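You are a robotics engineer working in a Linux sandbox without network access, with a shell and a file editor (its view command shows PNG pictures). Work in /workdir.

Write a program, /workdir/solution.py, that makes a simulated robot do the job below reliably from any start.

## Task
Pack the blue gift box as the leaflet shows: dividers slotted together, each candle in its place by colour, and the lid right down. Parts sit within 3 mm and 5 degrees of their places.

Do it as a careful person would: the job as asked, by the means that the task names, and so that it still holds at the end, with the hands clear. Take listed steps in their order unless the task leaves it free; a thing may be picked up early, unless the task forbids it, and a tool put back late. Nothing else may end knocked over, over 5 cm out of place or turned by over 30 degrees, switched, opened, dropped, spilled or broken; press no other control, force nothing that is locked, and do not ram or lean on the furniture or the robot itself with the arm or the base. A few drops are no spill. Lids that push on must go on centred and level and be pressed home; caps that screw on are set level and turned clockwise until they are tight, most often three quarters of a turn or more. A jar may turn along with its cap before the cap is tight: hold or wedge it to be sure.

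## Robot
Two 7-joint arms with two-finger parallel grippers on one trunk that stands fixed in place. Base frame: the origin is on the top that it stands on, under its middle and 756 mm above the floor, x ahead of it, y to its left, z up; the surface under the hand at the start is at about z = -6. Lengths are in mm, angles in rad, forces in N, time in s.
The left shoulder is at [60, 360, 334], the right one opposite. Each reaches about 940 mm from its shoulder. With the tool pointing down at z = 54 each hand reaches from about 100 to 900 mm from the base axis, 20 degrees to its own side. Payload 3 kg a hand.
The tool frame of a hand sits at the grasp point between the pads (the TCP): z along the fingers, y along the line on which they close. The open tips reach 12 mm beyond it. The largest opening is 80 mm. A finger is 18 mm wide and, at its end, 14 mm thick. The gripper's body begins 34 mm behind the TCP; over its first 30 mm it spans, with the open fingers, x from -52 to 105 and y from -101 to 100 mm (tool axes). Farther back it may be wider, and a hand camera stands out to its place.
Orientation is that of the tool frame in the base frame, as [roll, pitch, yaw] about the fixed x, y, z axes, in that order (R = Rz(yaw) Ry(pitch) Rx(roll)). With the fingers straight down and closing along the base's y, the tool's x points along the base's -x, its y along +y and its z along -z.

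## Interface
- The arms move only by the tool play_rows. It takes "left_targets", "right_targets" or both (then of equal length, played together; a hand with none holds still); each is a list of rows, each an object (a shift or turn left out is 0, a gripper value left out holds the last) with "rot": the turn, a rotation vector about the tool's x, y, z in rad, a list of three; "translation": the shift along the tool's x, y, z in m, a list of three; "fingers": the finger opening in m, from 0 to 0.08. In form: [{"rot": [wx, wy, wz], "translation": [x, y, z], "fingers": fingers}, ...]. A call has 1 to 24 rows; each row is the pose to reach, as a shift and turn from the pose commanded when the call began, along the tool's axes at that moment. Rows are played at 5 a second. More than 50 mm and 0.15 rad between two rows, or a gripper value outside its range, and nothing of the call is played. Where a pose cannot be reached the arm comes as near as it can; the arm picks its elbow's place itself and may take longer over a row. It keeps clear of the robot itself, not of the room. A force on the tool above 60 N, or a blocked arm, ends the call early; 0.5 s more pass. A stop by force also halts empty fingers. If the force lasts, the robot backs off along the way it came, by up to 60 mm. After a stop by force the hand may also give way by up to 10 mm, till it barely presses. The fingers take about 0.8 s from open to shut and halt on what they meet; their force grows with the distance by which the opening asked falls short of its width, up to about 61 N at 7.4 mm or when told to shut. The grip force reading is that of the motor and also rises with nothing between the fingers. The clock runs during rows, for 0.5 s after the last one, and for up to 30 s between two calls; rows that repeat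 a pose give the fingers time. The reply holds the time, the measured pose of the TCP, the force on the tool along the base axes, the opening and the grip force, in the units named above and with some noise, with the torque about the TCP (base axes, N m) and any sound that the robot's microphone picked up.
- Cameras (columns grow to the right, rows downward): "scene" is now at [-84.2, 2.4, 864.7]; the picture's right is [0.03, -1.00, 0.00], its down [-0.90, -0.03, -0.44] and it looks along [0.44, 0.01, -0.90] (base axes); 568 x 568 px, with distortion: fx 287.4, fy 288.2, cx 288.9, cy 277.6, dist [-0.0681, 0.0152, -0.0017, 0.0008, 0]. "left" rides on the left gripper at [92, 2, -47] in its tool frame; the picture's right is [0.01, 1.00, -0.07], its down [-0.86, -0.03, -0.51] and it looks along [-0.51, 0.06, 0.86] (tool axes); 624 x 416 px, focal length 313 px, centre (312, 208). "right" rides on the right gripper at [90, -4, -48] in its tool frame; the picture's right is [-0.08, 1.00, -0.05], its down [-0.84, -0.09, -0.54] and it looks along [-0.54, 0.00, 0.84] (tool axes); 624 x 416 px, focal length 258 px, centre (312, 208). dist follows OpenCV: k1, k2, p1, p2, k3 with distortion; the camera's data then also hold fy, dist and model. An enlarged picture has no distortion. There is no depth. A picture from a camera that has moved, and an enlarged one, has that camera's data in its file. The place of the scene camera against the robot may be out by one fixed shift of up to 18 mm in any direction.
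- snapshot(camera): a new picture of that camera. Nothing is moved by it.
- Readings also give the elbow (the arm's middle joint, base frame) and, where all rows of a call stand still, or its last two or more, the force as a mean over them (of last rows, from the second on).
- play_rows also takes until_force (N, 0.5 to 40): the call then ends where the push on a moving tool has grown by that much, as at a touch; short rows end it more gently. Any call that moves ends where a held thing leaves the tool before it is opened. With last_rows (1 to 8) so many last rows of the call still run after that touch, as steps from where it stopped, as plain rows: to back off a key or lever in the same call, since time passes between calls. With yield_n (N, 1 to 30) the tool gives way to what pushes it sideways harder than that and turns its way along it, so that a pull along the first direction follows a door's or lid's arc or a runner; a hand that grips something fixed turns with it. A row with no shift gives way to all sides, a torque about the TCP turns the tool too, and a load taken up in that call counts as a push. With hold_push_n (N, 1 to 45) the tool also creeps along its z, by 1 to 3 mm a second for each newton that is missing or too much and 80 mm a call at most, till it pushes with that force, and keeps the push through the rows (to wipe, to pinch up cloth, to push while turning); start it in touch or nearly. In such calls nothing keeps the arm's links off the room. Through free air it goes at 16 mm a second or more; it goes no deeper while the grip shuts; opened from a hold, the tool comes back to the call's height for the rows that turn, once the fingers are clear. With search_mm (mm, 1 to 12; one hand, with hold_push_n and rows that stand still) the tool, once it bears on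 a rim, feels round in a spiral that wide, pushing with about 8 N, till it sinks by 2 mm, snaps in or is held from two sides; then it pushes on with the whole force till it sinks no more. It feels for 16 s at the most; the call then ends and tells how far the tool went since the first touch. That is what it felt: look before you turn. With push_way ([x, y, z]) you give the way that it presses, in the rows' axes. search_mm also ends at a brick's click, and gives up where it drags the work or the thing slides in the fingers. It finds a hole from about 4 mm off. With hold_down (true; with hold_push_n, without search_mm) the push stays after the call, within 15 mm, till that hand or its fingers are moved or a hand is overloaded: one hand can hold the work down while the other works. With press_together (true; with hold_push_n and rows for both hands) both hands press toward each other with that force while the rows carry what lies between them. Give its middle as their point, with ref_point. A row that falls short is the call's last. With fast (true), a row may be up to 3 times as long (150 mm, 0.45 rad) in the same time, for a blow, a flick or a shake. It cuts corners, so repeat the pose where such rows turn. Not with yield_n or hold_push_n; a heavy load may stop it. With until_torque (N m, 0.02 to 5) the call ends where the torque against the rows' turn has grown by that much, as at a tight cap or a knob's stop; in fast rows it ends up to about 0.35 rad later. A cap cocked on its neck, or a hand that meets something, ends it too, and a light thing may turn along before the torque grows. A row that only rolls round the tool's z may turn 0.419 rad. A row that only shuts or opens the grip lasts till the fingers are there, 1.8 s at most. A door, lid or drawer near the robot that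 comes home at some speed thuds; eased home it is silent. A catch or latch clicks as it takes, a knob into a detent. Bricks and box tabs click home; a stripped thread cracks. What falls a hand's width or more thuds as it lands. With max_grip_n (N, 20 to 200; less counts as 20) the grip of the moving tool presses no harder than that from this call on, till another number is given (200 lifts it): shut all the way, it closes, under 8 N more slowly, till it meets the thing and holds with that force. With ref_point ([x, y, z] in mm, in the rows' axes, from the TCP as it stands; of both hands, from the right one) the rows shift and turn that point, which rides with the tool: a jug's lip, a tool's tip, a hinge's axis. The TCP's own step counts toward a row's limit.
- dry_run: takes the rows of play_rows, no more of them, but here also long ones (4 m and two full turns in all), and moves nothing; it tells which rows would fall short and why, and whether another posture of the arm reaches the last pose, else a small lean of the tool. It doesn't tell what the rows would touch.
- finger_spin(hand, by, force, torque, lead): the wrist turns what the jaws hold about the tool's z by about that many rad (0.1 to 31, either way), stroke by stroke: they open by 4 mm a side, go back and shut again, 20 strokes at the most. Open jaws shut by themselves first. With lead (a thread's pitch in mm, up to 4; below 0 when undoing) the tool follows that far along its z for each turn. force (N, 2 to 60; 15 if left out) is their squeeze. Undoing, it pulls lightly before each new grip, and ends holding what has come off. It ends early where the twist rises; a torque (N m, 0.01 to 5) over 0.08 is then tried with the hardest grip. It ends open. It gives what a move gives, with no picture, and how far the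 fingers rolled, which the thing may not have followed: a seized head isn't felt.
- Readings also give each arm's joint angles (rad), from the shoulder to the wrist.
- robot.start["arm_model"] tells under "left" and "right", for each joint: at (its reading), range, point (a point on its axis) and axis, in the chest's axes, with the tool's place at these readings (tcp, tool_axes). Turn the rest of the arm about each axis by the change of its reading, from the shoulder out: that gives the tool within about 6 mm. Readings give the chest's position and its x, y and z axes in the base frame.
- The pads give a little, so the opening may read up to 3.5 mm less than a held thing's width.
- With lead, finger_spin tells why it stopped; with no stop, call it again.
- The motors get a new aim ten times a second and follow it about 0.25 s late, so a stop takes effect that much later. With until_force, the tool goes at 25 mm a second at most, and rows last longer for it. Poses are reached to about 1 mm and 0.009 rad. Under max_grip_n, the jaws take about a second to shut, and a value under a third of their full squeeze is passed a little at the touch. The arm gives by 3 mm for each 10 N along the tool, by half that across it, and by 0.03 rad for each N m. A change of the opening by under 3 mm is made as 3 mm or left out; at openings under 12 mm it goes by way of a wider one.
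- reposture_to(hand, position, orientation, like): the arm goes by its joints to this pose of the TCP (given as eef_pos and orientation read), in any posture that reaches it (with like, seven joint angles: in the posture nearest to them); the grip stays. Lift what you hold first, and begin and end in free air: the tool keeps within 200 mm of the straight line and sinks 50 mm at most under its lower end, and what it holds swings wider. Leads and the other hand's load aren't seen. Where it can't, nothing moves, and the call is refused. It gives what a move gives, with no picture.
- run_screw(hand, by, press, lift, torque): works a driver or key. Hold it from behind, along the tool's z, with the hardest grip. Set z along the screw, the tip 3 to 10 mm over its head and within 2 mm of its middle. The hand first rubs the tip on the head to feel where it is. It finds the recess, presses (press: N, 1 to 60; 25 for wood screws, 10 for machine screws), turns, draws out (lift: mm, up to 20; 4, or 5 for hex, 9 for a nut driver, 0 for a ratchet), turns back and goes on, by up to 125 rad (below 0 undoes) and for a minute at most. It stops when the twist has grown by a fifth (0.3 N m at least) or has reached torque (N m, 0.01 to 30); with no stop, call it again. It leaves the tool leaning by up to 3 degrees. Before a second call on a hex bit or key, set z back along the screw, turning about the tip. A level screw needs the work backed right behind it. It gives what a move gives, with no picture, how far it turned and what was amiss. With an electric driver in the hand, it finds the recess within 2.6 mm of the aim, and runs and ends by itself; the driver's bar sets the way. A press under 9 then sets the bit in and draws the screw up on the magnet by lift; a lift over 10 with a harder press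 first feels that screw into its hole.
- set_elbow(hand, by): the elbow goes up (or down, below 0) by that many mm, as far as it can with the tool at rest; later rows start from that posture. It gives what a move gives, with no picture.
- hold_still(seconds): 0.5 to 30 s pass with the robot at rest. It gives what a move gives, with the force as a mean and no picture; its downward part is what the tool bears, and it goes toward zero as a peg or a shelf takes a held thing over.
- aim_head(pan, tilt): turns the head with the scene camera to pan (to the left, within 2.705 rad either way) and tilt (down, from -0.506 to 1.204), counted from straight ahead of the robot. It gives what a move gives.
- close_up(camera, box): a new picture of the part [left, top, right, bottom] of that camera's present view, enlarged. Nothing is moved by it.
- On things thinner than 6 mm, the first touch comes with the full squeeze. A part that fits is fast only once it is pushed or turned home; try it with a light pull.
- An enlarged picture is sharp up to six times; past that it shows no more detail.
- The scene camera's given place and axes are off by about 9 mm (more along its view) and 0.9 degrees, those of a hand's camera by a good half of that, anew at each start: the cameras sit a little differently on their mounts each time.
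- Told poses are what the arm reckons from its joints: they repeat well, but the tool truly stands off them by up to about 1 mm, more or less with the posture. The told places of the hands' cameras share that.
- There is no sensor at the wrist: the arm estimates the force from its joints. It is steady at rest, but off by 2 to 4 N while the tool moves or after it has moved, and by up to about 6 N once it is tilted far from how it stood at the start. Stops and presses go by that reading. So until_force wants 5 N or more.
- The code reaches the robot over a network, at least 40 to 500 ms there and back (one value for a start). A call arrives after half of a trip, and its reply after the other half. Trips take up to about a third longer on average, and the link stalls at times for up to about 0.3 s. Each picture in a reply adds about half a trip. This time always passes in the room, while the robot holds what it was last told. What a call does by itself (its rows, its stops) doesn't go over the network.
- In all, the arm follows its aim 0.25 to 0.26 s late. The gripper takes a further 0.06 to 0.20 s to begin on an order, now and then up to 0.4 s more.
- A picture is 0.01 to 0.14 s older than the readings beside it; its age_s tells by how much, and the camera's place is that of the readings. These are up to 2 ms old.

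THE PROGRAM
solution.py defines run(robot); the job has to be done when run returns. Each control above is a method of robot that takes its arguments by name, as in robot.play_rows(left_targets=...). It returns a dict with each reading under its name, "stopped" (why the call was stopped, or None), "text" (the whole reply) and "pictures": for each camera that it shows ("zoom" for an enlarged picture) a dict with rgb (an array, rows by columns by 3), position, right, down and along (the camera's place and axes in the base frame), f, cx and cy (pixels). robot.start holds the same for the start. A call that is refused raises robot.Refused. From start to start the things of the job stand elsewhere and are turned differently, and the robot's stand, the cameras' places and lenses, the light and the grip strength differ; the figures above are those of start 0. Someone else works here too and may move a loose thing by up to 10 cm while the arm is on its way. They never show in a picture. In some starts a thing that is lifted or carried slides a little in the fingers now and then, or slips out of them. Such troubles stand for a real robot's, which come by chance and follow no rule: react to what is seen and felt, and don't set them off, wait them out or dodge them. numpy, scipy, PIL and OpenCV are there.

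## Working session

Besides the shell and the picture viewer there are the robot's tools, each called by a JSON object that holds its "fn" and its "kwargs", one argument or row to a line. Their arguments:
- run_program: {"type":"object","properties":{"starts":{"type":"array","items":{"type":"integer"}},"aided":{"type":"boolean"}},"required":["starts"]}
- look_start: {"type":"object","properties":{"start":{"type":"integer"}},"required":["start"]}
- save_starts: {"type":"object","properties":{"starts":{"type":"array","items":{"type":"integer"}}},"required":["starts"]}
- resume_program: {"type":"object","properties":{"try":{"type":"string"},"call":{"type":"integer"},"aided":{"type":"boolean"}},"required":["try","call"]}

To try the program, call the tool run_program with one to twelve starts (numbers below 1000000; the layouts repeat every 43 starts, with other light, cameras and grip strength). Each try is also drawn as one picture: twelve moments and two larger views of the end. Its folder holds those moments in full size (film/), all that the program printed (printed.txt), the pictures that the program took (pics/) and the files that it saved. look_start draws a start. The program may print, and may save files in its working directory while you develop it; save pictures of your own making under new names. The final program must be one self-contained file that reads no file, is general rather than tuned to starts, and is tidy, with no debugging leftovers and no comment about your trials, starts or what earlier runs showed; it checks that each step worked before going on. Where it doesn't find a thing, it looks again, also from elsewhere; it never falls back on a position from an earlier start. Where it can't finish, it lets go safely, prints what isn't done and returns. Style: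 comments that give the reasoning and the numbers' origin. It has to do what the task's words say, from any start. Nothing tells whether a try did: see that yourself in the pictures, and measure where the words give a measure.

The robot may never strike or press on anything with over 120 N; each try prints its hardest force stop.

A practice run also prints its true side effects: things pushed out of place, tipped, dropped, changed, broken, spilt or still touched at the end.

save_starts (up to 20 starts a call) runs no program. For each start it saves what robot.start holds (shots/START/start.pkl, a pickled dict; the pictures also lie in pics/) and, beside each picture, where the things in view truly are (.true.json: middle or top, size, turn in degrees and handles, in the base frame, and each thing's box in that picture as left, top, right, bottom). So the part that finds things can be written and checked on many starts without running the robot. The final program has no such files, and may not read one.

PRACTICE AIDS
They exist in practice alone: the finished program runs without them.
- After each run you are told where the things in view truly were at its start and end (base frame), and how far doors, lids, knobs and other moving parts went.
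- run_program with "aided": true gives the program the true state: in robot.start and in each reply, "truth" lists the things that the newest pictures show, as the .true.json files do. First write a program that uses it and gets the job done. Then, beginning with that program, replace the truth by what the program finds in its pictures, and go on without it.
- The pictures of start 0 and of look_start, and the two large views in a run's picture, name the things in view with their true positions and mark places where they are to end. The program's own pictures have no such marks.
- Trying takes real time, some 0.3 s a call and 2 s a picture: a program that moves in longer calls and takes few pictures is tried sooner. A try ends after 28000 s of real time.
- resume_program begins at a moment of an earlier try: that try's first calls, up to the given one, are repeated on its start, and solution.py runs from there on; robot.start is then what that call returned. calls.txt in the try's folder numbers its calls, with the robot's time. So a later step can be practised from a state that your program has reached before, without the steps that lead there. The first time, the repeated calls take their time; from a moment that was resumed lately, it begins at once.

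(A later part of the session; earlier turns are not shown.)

```bash
cd /workdir && cat dev/p3_sight.py dev/p4_parts.py
```

```text
# ------------------------------------------------------------------- sight
# Pictures are used as logarithms of their colours: a step across an edge is then the same
# under any exposure and colour cast. A tone says which way that step must go, seen from the
# edge's inner side.

LIGHT = np.array([1, 1, 1]) / 3
BLUE = np.array([-0.5, -0.5, 1])
PURPLE = np.array([0.5, -1, 0.5])
RED = np.array([1.0, -1, 0])
YELLOW = -BLUE
ANY = np.zeros(3)
FAINTEST = 0.045  # the weakest step that counts as an edge: about three times the grain

# The materials' RED and BLUE tones, and how far light and shade may shift each of the two.
COLOURS = {"purple": (0.24, 0.22, 0.15, 0.18), "yellow": (0.16, -0.95, 0.18, 0.38),
           "cream": (0.05, -0.17, 0.13, 0.24), "blue": (-0.11, 0.26, 0.15, 0.17),
           "brown": (0.26, -0.50, 0.17, 0.32), "white": (0.02, 0.0, 0.13, 0.2)}


def likeness(log, colour):
    red, blue, red_range, blue_range = COLOURS[colour]
    return 1 / (1 + (((log @ RED - red) / red_range) ** 2 + ((log @ BLUE - blue) / blue_range) ** 2) ** 2)


def strength(rise, tone):
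    """The size of a step in colour, counted the tone's way; with no tone, any way."""
    return np.where(tone.any(-1), (rise * tone).sum(-1),
                    0.7 * np.hypot(rise @ LIGHT, 1.5 * np.hypot(rise @ BLUE, rise @ RED)))


def cuts(solids, points, ways, begin=0.0):
    """Whether the lines from points along ways pass through a solid (pared by 0.15 mm, so that
    a thing does not hide its own edges)."""
    hit = np.zeros(len(points), bool)
    for planes in solids:
        height, rate = points @ planes[:, :3].T + planes[:, 3] + 0.15, ways @ planes[:, :3].T + 1e-12
        at = -height / rate
        hit |= np.where(rate < 0, at, begin).max(1, initial=begin) < np.where(rate > 0, at, 1).min(1, initial=1)
    return hit


def screened(balls, points, eye):
    """Whether spheres stand between points and an eye."""
    ways, to_ball = eye - points, balls[:, :3] - points[:, None]
    along = np.clip((to_ball * ways[:, None]).sum(-1) / (ways ** 2).sum(-1)[:, None], 0, 1)
    return (np.linalg.norm(to_ball - along[..., None] * ways[:, None], axis=-1) < balls[:, 3] + 1).any(1)


def sample(image, pixels):
    return cv2.remap(image, np.clip(pixels, -1e4, 1e4).astype(np.float32), None, cv2.INTER_LINEAR,
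                     borderMode=cv2.BORDER_REPLICATE)


class View:
    """A picture without distortion, its camera's pose, and the robot's spheres at that time."""

    def __init__(self, picture, correction, robot_spheres):
        self.told = told_pose(picture)
        self.frame = self.told @ correction
        gaps = np.linalg.norm(robot_spheres[:, :3] - self.eye, axis=1) - robot_spheres[:, 3]
        self.robot_spheres = robot_spheres[gaps > 10]  # all but the camera's own housing
        self.f, self.centre = picture["f"], np.array([picture["cx"], picture["cy"]]) - 0.5
        self.size = np.array(np.shape(picture["rgb"])[1::-1])
        # The offset keeps the grain of dark places from passing for edges.
        self.log = np.log(cv2.GaussianBlur(np.asarray(picture["rgb"], np.float32), (0, 0), 0.7) + 25)

    @property
    def eye(self):
        return self.frame[:3, 3]

    def project(self, points):
        local = carry(inv(self.frame), points)
        return self.centre + self.f * local[..., :2] / np.maximum(local[..., 2:], 1)

    def grain(self, point):
        """The mm that a pixel spans at a point."""
        return np.linalg.norm(point - self.eye) / self.f

    def holds(self, pixels):
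        return ((pixels > 3) & (pixels < self.size - 4)).all(-1)

    def shows(self, points, solids=()):
        return (self.holds(self.project(points)) & ~screened(self.robot_spheres, points, self.eye)
                & ~cuts(solids, points, self.eye - points))

    def colours(self, points):
        pixels = self.project(points)
        return sample(self.log, pixels.reshape(len(pixels), -1, 2)).reshape(np.shape(points))


def edge(a, b, inward, tone, outline=False, spacing=3.0):
    """Points on a straight edge, as rows: place, way along, way to the inner side, tone, and
    whether it counts only where it is the thing's outline."""
    a, b = np.array(a, float), np.array(b, float)
    count = max(1, int(np.linalg.norm(b - a) / spacing))
    places = a + np.outer((np.arange(count) + 0.5) / count, b - a)
    return np.c_[places, np.tile(np.r_[unit(b - a), unit(inward), tone, outline], (count, 1))]


def mirrored(*edges):
    """Edges of one quarter, mirrored into all four."""
    rows = np.vstack(edges)
    return np.vstack([rows * np.r_[[x, y, 1] * 3, [1] * 4] for x in (1, -1) for y in (1, -1)])


def loop(x, y, z, inward, upward, tone, outline=False, spacing=3.0):
    """A level rectangle of edges with the half sides x and y."""
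    return mirrored(edge([0, y, z], [x, y, z], [0, -inward, upward], tone, outline, spacing),
                    edge([x, 0, z], [x, y, z], [-inward, 0, upward], tone, outline, spacing))


def carry_edges(frame, rows):
    return np.c_[carry(frame, rows[:, :3]), rows[:, 3:6] @ frame[:3, :3].T, rows[:, 6:9] @ frame[:3, :3].T, rows[:, 9:]]


def facing_edges(thing, eye):
    """A thing's edges that it doesn't hide itself: their places in its own frame, and their rows
    in the base frame, with the inner side taken square to the line of sight."""
    local = thing.shape.edges(carry(np.linalg.inv(thing.scaled), eye))
    rows, own = carry_edges(thing.scaled, local), thing.solids
    points, ways = rows[:, :3], eye - rows[:, :3]
    across = np.cross(rows[:, 3:6], unit(ways))
    keep = ~cuts(own, points, ways) & (np.linalg.norm(across, axis=1) > 0.2)
    rows[:, 6:9] = unit(across) * np.where((across * rows[:, 6:9]).sum(1, keepdims=True) < 0, -1, 1)
    keep &= ~((rows[:, 12] > 0) & cuts(own, points - 0.6 * rows[:, 6:9], ways, begin=-1.0))
    return local[keep, :3], rows[keep]


def trace(view, thing, hiders, reach):
    """Seeks a thing's visible edges within `reach` mm of where its pose puts them. Returns
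    the edge points (thing's frame), the pixels found, their normals, and which were found."""
    local, rows = facing_edges(thing, view.eye)
    keep = view.shows(rows[:, :3], hiders)
    if keep.sum() < 3:
        return np.zeros((0, 3)), np.zeros((0, 2)), np.zeros((0, 2)), np.zeros(0, bool)
    points, along, across, tone = np.split(rows[keep, :12], 4, axis=1)
    pixels = view.project(points)
    tangent = unit(view.project(points + along) - pixels)
    normal = tangent[:, ::-1] * [1, -1]
    per_mm = ((view.project(points + across) - pixels) * normal).sum(1, keepdims=True)
    normal, per_mm = normal * np.sign(per_mm), abs(per_mm)
    ticks = np.arange(-20, 21)
    stride = np.maximum(0.6, reach * per_mm / 16)
    line = pixels[:, None] + (stride * ticks)[..., None] * normal[:, None]
    profile = np.mean([sample(view.log, line + (k * per_mm * tangent)[:, None])
                       for k in (-1, -0.5, 0, 0.5, 1)], axis=0)
    step = strength(4 * ndimage.gaussian_filter1d(profile, 1.0, axis=1, order=1), tone[:, None])
    off = abs(stride * ticks / per_mm) / reach
    peak = (step >= np.roll(step, 1, 1)) & (step > np.roll(step, -1, 1)) & (off <= 1) & (step > FAINTEST)
    # Of several steps the nearer one wins, unless it is much the weaker.
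    best = np.where(peak, np.sqrt(np.clip(step, 0, 0.4)) * (1 - 0.6 * off), -1).argmax(1).clip(1, 39)
    # A logarithm draws an edge toward its dark side, so its middle is taken on the plain values.
    plain = np.maximum(step, 0) * np.exp(profile @ LIGHT)
    weight = (plain * np.exp(-0.5 * ((ticks - ticks[best, None]) / 2.0) ** 2)) ** 2 + 1e-12
    found = (weight @ ticks / weight.sum(1))[:, None] * stride
    return local[keep], pixels + found * normal, normal / per_mm, peak.any(1)


def misses(view, thing, traced):
    """How far each edge point lies from the edge that was found for it, in mm."""
    points, pixels, normals, _ = traced
    return ((view.project(carry(thing.scaled, points)) - pixels) * normals).sum(1)


def support(views, thing, hiders=()):
    """The share of a thing's visible edge points that have an edge under them; nought where
    its colour is wrong, and None where less than a third of it is in sight."""
    hits, shades, seen = [], [], 0
    for view in views:
        near = max(0.7, 1.2 * view.grain(thing.middle))
        traced = trace(view, thing, hiders, 2 * near)
        if not len(traced[0]):
            continue
        normal = 1.3 * unit(traced[2])
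        ways = np.stack([normal, normal[:, ::-1] * [1, -1]])
        across, along = strength(sample(view.log, traced[1] + ways) - sample(view.log, traced[1] - ways), ANY)
        runs_right = along < 0.4 * across + FAINTEST / 5
        hits += list(traced[3] & runs_right & (abs(misses(view, thing, traced)) < near))
        seen += len(traced[0]) / len(facing_edges(thing, view.eye)[0])
        for colour, spots in thing.shape.patches.items():
            spots = carry(thing.scaled, spots)
            shades += list(likeness(view.colours(spots), colour)[view.shows(spots, hiders)])
    if seen < 1 / 3:
        return None
    return 0.0 if shades and np.mean(shades) < 0.3 else float(np.mean(hits))


def solve(pairs, traces, setter, spread, x, reach):
    """One robust least-squares step from x toward laying things' edges on the traced ones."""
    def errors(values):
        setter(values)
        return np.concatenate([misses(*pair, traced)[traced[3]] for pair, traced in zip(pairs, traces)])

    miss, move = errors(x), np.zeros(len(x))
    slopes = np.array([errors(x + 1e-3 * nudge) - miss for nudge in np.diag(spread)]).T / 1e-3
    for tolerance in reach * np.geomspace(0.6, 0.15, 6):
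        # Neighbouring points err alike, so each counts as a tenth of a measurement.
        weight = 0.1 / tolerance ** 2 / (1 + ((miss + slopes @ move) / tolerance) ** 2) ** 1.5
        move = -np.linalg.solve((slopes.T * weight) @ slopes + np.eye(len(x)), (slopes.T * weight) @ miss + x / spread)
    setter(x + move * spread)
    return x + move * spread


def adjust(pairs, setter, spread, reach, hiders=lambda thing: (), x=None):
    """Fits things to views. `setter(x)` moves things or cameras by the numbers x, which are
    expected within `spread` of zero. Edges are sought within `reach` mm, then ever nearer."""
    x = np.zeros(len(spread)) if x is None else x
    finest = max(1.0, 2 * min(view.grain(thing.middle) for view, thing in pairs))
    reach = max(reach, finest)
    for reach in np.geomspace(reach, finest, 2 + int(2.5 * np.log(reach / finest))):
        setter(x)
        traces = [trace(view, thing, hiders(thing), reach) for view, thing in pairs]
        x = solve(pairs, traces, setter, np.array(spread, float), x, reach)
    return x


def fit(views, thing, hiders, reach, lean=1e-4):
    """Fits one thing, which may lean by about `lean` rad, and returns its support."""
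    begin, middle = thing.frame, thing.middle

    def setter(x):
        thing.frame = about(middle, twist(x)) @ begin

    adjust([(view, thing) for view in views], setter, [2 * reach, 2 * reach, 12, lean, lean, 0.3], reach, lambda _: hiders)
    return support(views, thing, hiders)


class Chart:
    """A view redrawn from above, at any level. A thing's level edges look the same there
    wherever it stands, so one stencil can be slid over the whole zone (lowest and highest x, y)."""

    def __init__(self, view, zone, cell, border):
        self.view, self.cell, self.pad = view, cell, int(border / cell) + 2
        axes = [np.arange(low - self.pad * cell, high + self.pad * cell, cell) for low, high in np.transpose(zone)]
        self.grid = np.stack(np.meshgrid(*axes, 0, indexing="ij"), -1)[:, :, 0]
        self.middle = self.grid.mean((0, 1))
        self.soft = cv2.GaussianBlur(view.log, (0, 0), 0.4 * cell / view.grain(self.middle))
        self.level, self.edge_map, self.colour_map = map(functools.cache, (self.level, self.edge_map, self.colour_map))

    def level(self, z):
        pixels = self.view.project(self.grid + Z * z)
        image = sample(self.soft, pixels)
        slopes = [cv2.Sobel(image, -1, *order) / 4 for order in ((0, 1), (1, 0))]
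        return image, slopes, self.view.holds(pixels)

    def edge_map(self, z, tone, sector):
        _, (dx, dy), inside = self.level(z)
        c, s = float(np.cos(sector * np.pi / 8)), float(np.sin(sector * np.pi / 8))
        tones = np.float32([tone] if any(tone) else [0.7 * LIGHT, BLUE, RED])
        across, along = (cv2.transform(rise, tones) for rise in (c * dx + s * dy, c * dy - s * dx))
        if not any(tone):
            across, along = (np.sqrt(np.einsum("ijk,ijk->ij", rise, rise)) for rise in (across, along))
        return cv2.dilate(np.clip((across - 1.5 * abs(along)) / 0.1, 0, 1) * inside, np.ones((2, 2)))

    def colour_map(self, z, colour):
        image, _, inside = self.level(z)
        return np.float32(likeness(image, colour) * inside)

    def window(self, image, offset):
        i, j = self.pad + np.round(offset[:2] / self.cell).astype(int)
        return image[i:len(image) + i - 2 * self.pad, j:image.shape[1] + j - 2 * self.pad]

    def guesses(self, shape, rest, span):
        """(score, pose) of the places where a shape that rests so may be, at any of `span` rad."""
        best = yaws = 0
        for yaw in np.arange(0, span + 1e-3, min(0.27, 2 * self.cell / shape.radius)):
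            thing = Thing(shape, flat(*self.middle, yaw) @ rest)
            rows = facing_edges(thing, self.view.eye)[1]
            # Edges at the foot of a small thing show or hide with its place in the zone.
            rows = rows[(abs(rows[:, 5]) < 0.3) & ((rows[:, 2] > thing.middle[2] - 12) | (shape is LEAFLET))]
            edges = []
            for row in rows[::1 + len(rows) // 60]:
                normal = np.cross(Z, row[3:6]) * np.sign(np.cross(Z, row[3:6]) @ row[6:9])
                sector = round(np.arctan2(normal[1], normal[0]) * 8 / np.pi) % (16 if row[9:12].any() else 8)
                edges.append(self.window(self.edge_map(5 * round(row[2] / 5), tuple(row[9:12]), sector), row[:3] - self.middle))
            shades = [self.window(self.colour_map(10 * round(spot[2] / 10), colour), spot - self.middle)
                      for colour, spots in shape.patches.items() for spot in carry(thing.scaled, spots)] or [1]
            score = sum(edges) / len(edges) * np.sqrt(sum(shades) / len(shades))
            best, yaws = np.maximum(best, score), np.where(score > best, yaw, yaws)
        smooth = cv2.GaussianBlur(best, (0, 0), 0.6)
        tops = np.argwhere((smooth == cv2.dilate(smooth, np.ones((9, 9)))) & (best > 0.2))
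        places = self.window(self.grid, np.zeros(2))
        return [(best[i, j], flat(*places[i, j], yaws[i, j]) @ rest) for i, j in tops]


# ------------------------------------------------------------------- parts
# The sizes are those of a set whose box is 148.5 mm long, measured from pictures. A set may be
# some percent larger or smaller; its scale is measured on the box. Each part's frame has its
# origin under its middle, x along its length and z up.

BOARD = 10.8                           # thickness of the two boards on the bench
FLOOR, LEDGE, RIM = 2.3, 20.8, 34.1    # heights in the box; the lid comes down on the ledge
PITCH = 46.8                           # from one cell of the box to the next
CARD = 30.9                            # height of a divider, which is 2 mm thick
WAX_RADIUS, WAX = 19.5, 48.3           # a candle's radius and its height without the wick
LID_TOP = 43.4


class Shape:
    """What a kind of part looks like. `rests` lists (pose, span): how it may lie on the bench,
    and through what angle it has to be turned to meet all cases."""

    def __init__(self, name, count, solids, bounds, edges, patches, rests):
        self.name, self.count, self.solids, self.patches, self.rests = name, count, solids, patches, rests
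        self.rows = np.vstack(edges)
        self.low, self.high = np.array(bounds, float)
        self.hull = block(*bounds)
        self.corners = np.array(list(itertools.product(*zip(*bounds))), float)
        self.radius = np.linalg.norm(self.high - self.low) / 2

    def edges(self, eye):
        return self.rows


class Thing:
    """A shape at a pose. `trust` is the support that it had when last seen, nought if it is lost.
    A thing in the rack, in the box or in a hand has that as its `holder`."""
    set_scale = 1.0

    def __init__(self, shape, frame=np.eye(4)):
        self.shape, self.frame = shape, frame
        self.trust, self.holder = 0.0, None

    @property
    def scale(self):
        return 1.0 if self.shape is LEAFLET else self.set_scale

    @property
    def scaled(self):
        return self.frame * ([self.scale] * 3 + [1])

    @property
    def middle(self):
        return self.corners.mean(0)

    @property
    def corners(self):
        return carry(self.scaled, self.shape.corners)

    @property
    def solids(self):
        return moved(self.frame, [planes * [1, 1, 1, self.scale] for planes in self.shape.solids])

    @property
    def hull(self):
        return self.shape.hull * [1, 1, 1, self.scale] @ inv(self.frame)


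def make_box():
    """A blue tray with a cream liner that stands out of it as a lip, bevelled at its top."""
    x, y, lip_x, lip_y, bevel, top_x, top_y, in_x, in_y = 74.25, 50.87, 71.4, 48.05, 32.3, 71.0, 47.6, 69.1, 45.7
    walls = [block([in_x, -y, 0], [x, y, LEDGE]), block([in_x, -top_y, 0], [top_x + 0.1, top_y, RIM]),
             block([-x, in_y, 0], [x, y, LEDGE]), block([-top_x, in_y, 0], [top_x, top_y + 0.1, RIM])]
    return Shape("box", 1, [block([-x, -y, 0], [x, y, FLOOR])] + walls + moved(turn(Z * np.pi), walls),
                 ([-x, -y, 0], [x, y, RIM]),
                 [loop(x, y, 0, 1, 1, BLUE, True), loop(x, y, LEDGE, 1, -1, BLUE, True),
                  mirrored(edge([x, y, 0], [x, y, LEDGE], [-1, -1, 0], BLUE, True)),
                  loop(lip_x, lip_y, LEDGE, 1, 1, LIGHT), loop(lip_x, lip_y, bevel, 1, 1, LIGHT),
                  loop(top_x, top_y, RIM, 1, 0, LIGHT), loop(in_x, in_y, RIM, -1, 0, LIGHT),
                  loop(in_x, in_y, FLOOR, 1, 0, LIGHT)],
                 {}, [(np.eye(4), np.pi)])


def make_lid():
    """Blue, with a crossed yellow ribbon 16 mm wide and a bow along its length."""
    x, y, top, ribbon = 74.25, 50.8, LID_TOP, 8
    return Shape("lid", 1, [block([-x, -y, 0], [x, y, top]), block([-44, -9, top], [44, 9, top + 20])],
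                 ([-x, -y, 0], [x, y, top]),
                 [loop(x, y, 0, 1, 1, BLUE, True), loop(x, y, top, 1, -1, BLUE, True),
                  mirrored(edge([x, y, 0], [x, y, top], [-1, -1, 0], BLUE, True),
                           edge([46, ribbon, top], [x, ribbon, top], -Y, YELLOW),
                           edge([ribbon, 11, top], [ribbon, y, top], -X, YELLOW),
                           edge([x, ribbon, 0], [x, ribbon, top], -Y, YELLOW),
                           edge([ribbon, y, 0], [ribbon, y, top], -X, YELLOW))],
                 {"blue": list(itertools.product([-45, 45], [-32, 32], [top]))}, [(shift(0, 0, BOARD), np.pi)])


def make_divider(name, count, half, slot):
    """A card with cut corners. The long one has two slots from above, `slot` mm from its middle;
    the short one has one from below. Each slot goes half way."""
    brown = YELLOW / 2 + RED / 2
    low, high = (CARD / 2, CARD - 3) if slot else (3, CARD / 2)
    stretches = {CARD: [(0, slot - 4), (slot + 4, half - 3)] if slot else [(0, half - 3)],
                 0: [(0 if slot else 4, half - 3)]}
    edges = [edge([half, 1, 3], [half, 1, CARD - 3], [-1, -1, 0], brown, True, 2)]
    edges += [edge([a, 1, z], [b, 1, z], [0, -1, -1 if z else 1], brown, True)
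              for z, spans in stretches.items() for a, b in spans]
    edges += [edge([slot + side * 1.3, 1, low], [slot + side * 1.3, 1, high], [side, -1, 0], brown, True)
              for side in ((-1, 1) if slot else (1,))]
    return Shape(name, count, [block([-half, -1, 0], [half, 1, CARD])], ([-half, -1, 0], [half, 1, CARD]),
                 [mirrored(*edges)], {"brown": list(itertools.product([-35, -12, 12, 35], [0], [20]))},
                 [(shift(0, CARD / 2, BOARD / 2) @ turn(X * np.pi / 2), np.pi)])


def make_rack():
    """The block in whose three grooves the dividers stand."""
    return Shape("rack", 1, [block([-82, -58, 0], [82, 58, 11.3])], ([-82, -58, 0], [82, 58, 11.3]),
                 [loop(82, 58, 11.3, 1, 0, LIGHT + RED)],
                 {"brown": list(itertools.product([-65, 65], [-45, -20, 20], [11.3]))}, [(shift(0, 0, BOARD), np.pi)])


class Candle(Shape):
    def __init__(self, colour, tone):
        self.tone = tone
        angles = np.arange(36) * np.pi / 18
        out = np.c_[np.cos(angles), np.sin(angles), 0 * angles]
        rings = [np.c_[out * WAX_RADIUS + Z * z, np.cross(Z, out), -out, np.zeros((36, 4))] for z in (0.8, WAX)]
        lying = shift(-WAX / 2, 0, WAX_RADIUS + BOARD / 3) @ turn(Y * np.pi / 2)
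        super().__init__(f"{colour} candle", 2, [drum(WAX_RADIUS - 0.35, 0.8, WAX), drum(1, WAX, WAX + 6)],
                         ([-WAX_RADIUS, -WAX_RADIUS, 0], [WAX_RADIUS, WAX_RADIUS, WAX]), rings,
                         {colour: [(0, y, z) for y in (-7, 7) for z in (10, 27, 44)]},
                         [(shift(0, 0, BOARD / 2), 0), (lying, np.pi)])
        self.hull = drum(WAX_RADIUS, 0, WAX)

    def edges(self, eye):
        """Its two rims, and the two lines along which the eye's sight grazes its side."""
        bearing, half = np.arctan2(eye[1], eye[0]), np.arccos(WAX_RADIUS / max(np.hypot(*eye[:2]), WAX_RADIUS))
        sides = [WAX_RADIUS * np.array([np.cos(a), np.sin(a), 0]) for a in (bearing - half, bearing + half)]
        return np.vstack([self.rows] + [edge(side + 2 * Z, side + (WAX - 2) * Z, -side, self.tone) for side in sides])


# The leaflet is an A3 sheet on an easel. SHEET takes its own frame (x to the right from its
# middle, y up from its lower edge) into that of the easel, whose base is 193 mm deep.
SHEET = shift(0, -100, 11) @ turn(X * np.radians(58.7))


def make_leaflet():
    easel = np.r_[block([-210, -100, 0], [210, 96, 264]), moved(SHEET, [np.array([[0, 0, 1, 0]])])[0]]
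    shape = Shape("leaflet", 1, [easel], ([-210, -100, 0], [210, 96, 266]),
                  [carry_edges(SHEET @ shift(0, 148.5, 0), loop(210, 148.5, 0, 1, 0, LIGHT, spacing=10)),
                   carry_edges(SHEET @ shift(124, 63, 0), loop(68, 46.5, 0, 1, 0, -LIGHT, spacing=10))],
                  {"blue": carry(SHEET, [[85, 40, 0], [160, 40, 0], [85, 92, 0], [160, 92, 0], [-70, 55, 0], [-10, 42, 0]]),
                   "white": carry(SHEET, [[100, 282, 0], [180, 282, 0], [-165, 232, 0]])},
                  [(turn(Z * (-np.pi / 2 - 0.8)), 1.6)])  # it faces the robot
    shape.hull = easel
    return shape


BOX, LID, RACK, LEAFLET = make_box(), make_lid(), make_rack(), make_leaflet()
LONG, SHORT = make_divider("long divider", 1, 68.35, PITCH / 2), make_divider("short divider", 2, 45.0, 0)
CANDLES = {"purple": Candle("purple", PURPLE), "yellow": Candle("yellow", YELLOW), "cream": Candle("cream", ANY)}
GROOVES = [(LONG, 43.3), (SHORT, 0.0), (SHORT, -43.3)]  # where they stand across the rack, 2.6 mm over its foot
```

```bash
cd /workdir && cat dev/p5_bench.py
```

```text
# --------------------------------------------------------------- the bench
# Limits on a thing's support. A thing that is there has 0.7 to 1; chance edges give up to 0.55.
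SURE, LIKELY, GONE = 0.75, 0.58, 0.4


def lens_matrix(picture):
    return np.array([[picture["f"], 0, picture["cx"]], [0, picture.get("fy", picture["f"]), picture["cy"]], [0, 0, 1]])


def distortion(picture):
    return np.array(picture.get("dist", np.zeros(5)), float)


def around(point, half):
    return np.array([point[:2] - half, point[:2] + half])


def margin(points, by):
    return (np.asarray(points, float)[:, None] + by * np.r_[np.eye(3), -np.eye(3)]).reshape(-1, 3)


def overlap(one, other):
    """Whether two things would fill the same room: a point well inside one lies in the other."""
    return any(clearance((a.corners + a.middle) / 2, 0, [b.hull]) < 0 for a, b in ((one, other), (other, one)))


class Bench:
    """What is known of the bench and the things on it, and the looking that keeps it true."""

    def __init__(self, rig):
        self.rig = rig
        self.height = -6.0  # as the robot's description has it, until the box's foot is measured
        self.corrections = {camera: np.eye(4) for camera in rig.lenses}
        self.things = [Thing(shape) for shape in (BOX, RACK, LID, LEAFLET, LONG, SHORT, *CANDLES.values())
                       for _ in range(shape.count)]
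        self.box, self.rack, self.lid, self.leaflet = self.things[:4]
        self.rack_filled = False
        self.cloth = []
        first = rig.lenses["scene"]
        straight = cv2.undistort(np.asarray(first["rgb"]), lens_matrix(first), distortion(first), None,
                                 lens_matrix(dict(first, fy=first["f"])))
        self.first_view = self.view("scene", dict(first, rgb=straight))
        self.find_outline()

    def view(self, camera, picture):
        arms = self.rig.arms.values()
        return View(picture, self.corrections[camera], np.vstack([POLE[:3], *(np.r_[arm.body(), arm.column] for arm in arms)]))

    def look(self, camera, points=None):
        """A new picture, enlarged as far as the points and the lens (six times) allow."""
        lens = self.rig.lenses[camera]
        size = np.array(np.shape(lens["rgb"])[1::-1], float)
        low, high = 0 * size, size
        if points is not None:
            arm = self.rig.arms.get(camera)
            frame = arm.tool @ arm.mount if arm else told_pose(lens) @ self.corrections[camera]
            local = np.maximum(carry(inv(frame), points), [-np.inf, -np.inf, 1])
            pixels = cv2.projectPoints(local, np.zeros(3), np.zeros(3), lens_matrix(lens), distortion(lens))[0][:, 0]
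            low, high = np.clip(pixels.min(0), 0, size), np.clip(pixels.max(0), 0, size)
        half = size / 2 * max(*(high - low) / size, 1 / 6)
        middle = np.clip((low + high) / 2, half, size - half)
        reply = self.rig.call("close_up", camera=camera, box=np.r_[middle - half, middle + half].tolist())
        return self.view(camera, reply["pictures"]["zoom"])

    def plan_view(self):
        """The first scene picture from above: places, and colours against the bench's own, which
        is taken between the arms' feet, where little stands."""
        grid = np.stack(np.meshgrid(np.arange(-100, 1000, 4), np.arange(-900, 900, 4), self.height, indexing="ij"), -1)[:, :, 0]
        colours = cv2.GaussianBlur(self.first_view.colours(grid), (0, 0), 1)
        return grid, colours - np.median(colours[(abs(grid[..., :2] - [150, 0]) < [70, 200]).all(-1)], axis=0)

    def find_outline(self):
        """Fences the arms in over the bench: a wall stands at its far edge and furniture close
        beside it. Behind the robot the elbows have room."""
        grid, colours = self.plan_view()
        top = (np.hypot(colours @ RED, colours @ BLUE) < 0.06) & (abs(colours @ LIGHT) < 0.6)
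        pieces = ndimage.label(ndimage.binary_opening(top, iterations=3))[0]
        ahead = pieces[(abs(grid[..., :2] - [300, 0]) < [300, 480]).all(-1)]
        middle, sides, degrees = cv2.minAreaRect(np.float32(grid[np.isin(pieces, ahead[ahead > 0])][:, :2]))
        self.outline = cv2.boxPoints((middle, sides, degrees))
        frame = flat(*middle, 0, np.radians((degrees + 45) % 90 - 45))
        depth, width = carry(inv(frame), np.c_[self.outline, np.zeros(4)]).max(0)[:2]
        self.fence = moved(frame, np.array([[[-1, 0, 0, depth - 20]], [[0, -1, 0, width + 15]], [[0, 1, 0, width + 15]]]))
        self.fence.append(np.array([[1.0, 0, 0, 280]]))

    def find_cloth(self):
        """The yellowest patch over 70 mm wide is the heap of cloth, unless it is the wood round
        the rack or the lid. It is kept clear of as a mound 150 mm high."""
        grid, colours = self.plan_view()
        warm = ndimage.binary_closing(colours @ YELLOW > 0.3, iterations=2) & (grid[..., 0] > 100)
        pieces, count = ndimage.label(ndimage.binary_opening(warm, cv2.getStructuringElement(cv2.MORPH_ELLIPSE, (17, 17))))
        self.cloth = []
        if not count:
            return
        places = grid[pieces == 1 + np.argmax(ndimage.mean(colours @ (YELLOW - RED / 2), pieces, range(1, count + 1)))]
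        if all(np.linalg.norm(places.mean(0) - thing.middle) > 200 for thing in (self.rack, self.lid) if thing.trust):
            mound = drum(0, self.height, self.height + 150)
            mound[:16, 2] = 0.4
            mound[:16, 3] = -(places @ mound[:16, :3].T).max(0) - 20
            self.cloth = [mound / np.linalg.norm(mound[:, :3], axis=1, keepdims=True)]

    def known(self, *but):
        return [thing for thing in self.things if thing.trust and thing not in but]

    def hiders(self, *but):
        return [solid for thing in self.known(*but) for solid in thing.solids]

    def solids(self, *but, ground=BOARD):
        """What the arms keep clear of. The boards are counted as if they covered the bench."""
        standing = [thing for thing in self.known(*but) if not isinstance(thing.holder, Arm)]
        out = [np.array([[0, 0, 1, -self.height - ground]]), *self.fence, *self.cloth]
        if not self.leaflet.trust:
            out.append(block([420, -1e3, -50], [1e3, 1e3, LEAFLET.high[2]]))
        return out + [solid for thing in standing for solid in thing.solids]

    def move(self, thing, frame):
        """Notes a thing's new pose; what it holds has gone along."""
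        for held in self.things:
            if held.holder is thing:
                held.frame = frame @ inv(thing.frame) @ held.frame
        thing.frame = frame

    def refit(self, views, thing, reach, lean=1e-4):
        """Measures a thing near where it was, and returns whether it is still there."""
        trial = Thing(thing.shape, thing.frame)
        trust = fit(views, trial, self.hiders(thing), reach, lean) or 0
        if trust >= LIKELY:
            self.move(thing, trial.frame)
            thing.trust = max(thing.trust, trust)
        return trust >= LIKELY

    def check(self, view):
        """Counts the loose things as lost that a view shows to be gone."""
        for thing in self.known(self.leaflet):
            if thing.holder is None and view.grain(thing.middle) < 2:
                hiders = self.hiders(thing)
                trust = support([view], thing, hiders)
                if trust is not None and trust < GONE and (fit([view], Thing(thing.shape, thing.frame), hiders, 8) or 0) < GONE:
                    thing.trust = 0.0

    def candidates(self, chart, shape):
        """The likeliest guesses for a shape, each fitted, with its support as its trust."""
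        settled = [thing for thing in self.known() if thing.trust >= SURE and getattr(thing.holder, "shape", None) is not shape]
        hiders = [solid for thing in settled for solid in thing.solids]
        found = []
        for rest, span in shape.rests:
            guesses = sorted(chart.guesses(shape, shift(0, 0, self.height) @ rest, span), key=lambda guess: -guess[0])
            things = (Thing(shape, frame) for _, frame in guesses)
            things = (thing for thing in things if chart.view.shows(thing.middle[None], hiders)[0]
                      and cv2.pointPolygonTest(self.outline, thing.middle[:2], False) > 0
                      and not any(overlap(thing, other) for other in settled))
            for thing in itertools.islice(things, 2 + shape.count):
                thing.trust = fit([chart.view], thing, hiders, 3.2 * chart.cell, 0.03 if shape is LEAFLET else 1e-4) or 0
                found += [thing] if thing.trust >= LIKELY else []
        return found

    def seek(self, view, zone, shapes):
        """Looks in a zone for those things of the shapes that are lost or doubtful."""
        def open_things(shape):
            return [thing for thing in self.things if thing.shape is shape and thing.holder is None and thing.trust < SURE]

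        shapes = [shape for shape in shapes if open_things(shape)]
        if not shapes:
            return
        radius = max(shape.radius for shape in shapes)
        chart = Chart(view, zone, max(2.5, radius / 42), 1.1 * radius)
        found = [thing for shape in shapes for thing in self.candidates(chart, shape)]
        for new in sorted(found, key=lambda thing: -thing.trust):
            own = open_things(new.shape)
            rivals = [thing for thing in self.known() if thing.holder not in own and overlap(thing, new)]
            old = min(own, key=lambda thing: (thing not in rivals, thing.trust), default=None)
            if old and all(thing.trust < new.trust and thing.holder is None for thing in (old, *rivals)):
                for thing in rivals:
                    thing.trust = 0.0
                # The box and the rack look the same both ways round; they keep the nearer way.
                reversed_ = old.shape in (BOX, RACK) and old.frame[:3, 0] @ new.frame[:3, 0] < 0
                self.move(old, new.frame @ turn(Z * np.pi * reversed_))
                old.trust = new.trust

    def review(self, view, zone):
        self.check(view)
        self.seek(view, zone, [BOX, LID, RACK])
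        self.seek(view, zone, [*CANDLES.values()] + [LONG, SHORT] * self.rack_filled)

    def half(self, side):
        """The zone of the bench ahead of the robot and to one side."""
        low, high = self.outline.min(0), self.outline.max(0)
        return np.array([[70, -90 if side > 0 else low[1]], [high[0] - 60, high[1] if side > 0 else 90]])

    def survey(self, side):
        (x0, y0), (x1, y1) = zone = self.half(side)
        self.review(self.look("scene", list(itertools.product([x0, x1], [y0, y1], [self.height]))), zone)

    def fill_rack(self):
        """Enters the dividers as standing in the rack's grooves."""
        if self.rack.frame[0, 1] > 0:
            self.rack.frame = self.rack.frame @ turn(Z * np.pi)
        dividers = [thing for thing in self.things if thing.shape in (LONG, SHORT)]
        for thing, (_, y) in zip(dividers, GROOVES):
            thing.frame = self.rack.frame @ shift(0, y * thing.scale, 2.6 * thing.scale)
            thing.holder, thing.trust = self.rack, SURE
        self.rack_filled = True

    def read_leaflet(self, camera):
        """The candles' colours in the leaflet's step 4: back row, then front row, each from the
        left. None unless each is plain to see and each colour comes twice."""
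        wax = np.array([[132, 216], [156, 211], [179, 205], [123, 200], [146, 195], [169, 190]])  # mm on the sheet
        spots = wax[:, None] + list(itertools.product(range(-6, 7, 2), range(-3, 4, 2)))
        spots = carry(SHEET, np.pad(spots, ((0, 0), (0, 0), (0, 1))))
        view = self.look(camera, margin(self.leaflet.corners, 20))
        sheet = Thing(LEAFLET, self.leaflet.frame)
        if (fit([view], sheet, self.hiders(self.leaflet), 20, 0.03) or 0) < LIKELY:
            return None
        spots = carry(sheet.frame, spots)
        if not view.shows(spots[:, 0]).all():
            return None
        colours = np.median(view.colours(spots), axis=1)
        likes = np.array([likeness(colours, colour) for colour in CANDLES])
        order = [list(CANDLES)[i] for i in likes.argmax(0)]
        return order if likes.max(0).min() > 0.15 and sorted(order) == sorted([*CANDLES] * 2) else None

    def calibrate(self, sightings):
        """Finds how the cameras truly sit, the set's scale and the bench's height from views of
        the box. `sightings` holds (camera, view, the box as fitted in that view alone)."""
        cameras = list(dict.fromkeys(camera for camera, _, _ in sightings))
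        begin, box, before = sightings[0][2].frame, Thing(BOX), dict(self.corrections)
        begin, scale = flat(*begin[:3, 3], yaw_of(begin)), Thing.set_scale
        pairs = [(view, box) for _, view, _ in sightings]
        traces = [trace(view, seen, [], 2) for _, view, seen in sightings]
        corrections = {}

        def setter(x):
            box.frame, Thing.set_scale = begin @ flat(*x[:4]), scale + x[4]
            corrections.update({camera: before[camera] @ twist(six) for camera, six in zip(cameras, x[5:].reshape(-1, 6))})
            for camera, view, _ in sightings:
                view.frame = view.told @ corrections[camera]

        # The cameras' spreads are those of the robot's description.
        spread = np.r_[20, 20, 20, 0.05, 0.03,
                       np.ravel([[14] * 3 + [0.016] * 3 if camera == "scene" else [5] * 3 + [0.009] * 3 for camera in cameras])]
        x = np.zeros(len(spread))
        for reach in (30, 10, 4, 2):
            x = solve(pairs, traces, setter, spread, x, reach)
        adjust(pairs, setter, spread, 2, lambda _: self.hiders(self.box), x)
        if min(support([view], box, self.hiders(self.box)) or 0 for view, _ in pairs) < GONE:
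            Thing.set_scale = scale
            raise Trouble("the views of the box don't agree")
        self.corrections.update(corrections)
        for arm in self.rig.arms.values():
            arm.mount = arm.mount @ inv(before[arm.name]) @ self.corrections[arm.name]
        self.box.frame, self.height = box.frame, box.frame[2, 3]
        self.first_view.frame = self.first_view.told @ self.corrections["scene"]
        self.find_outline()
```

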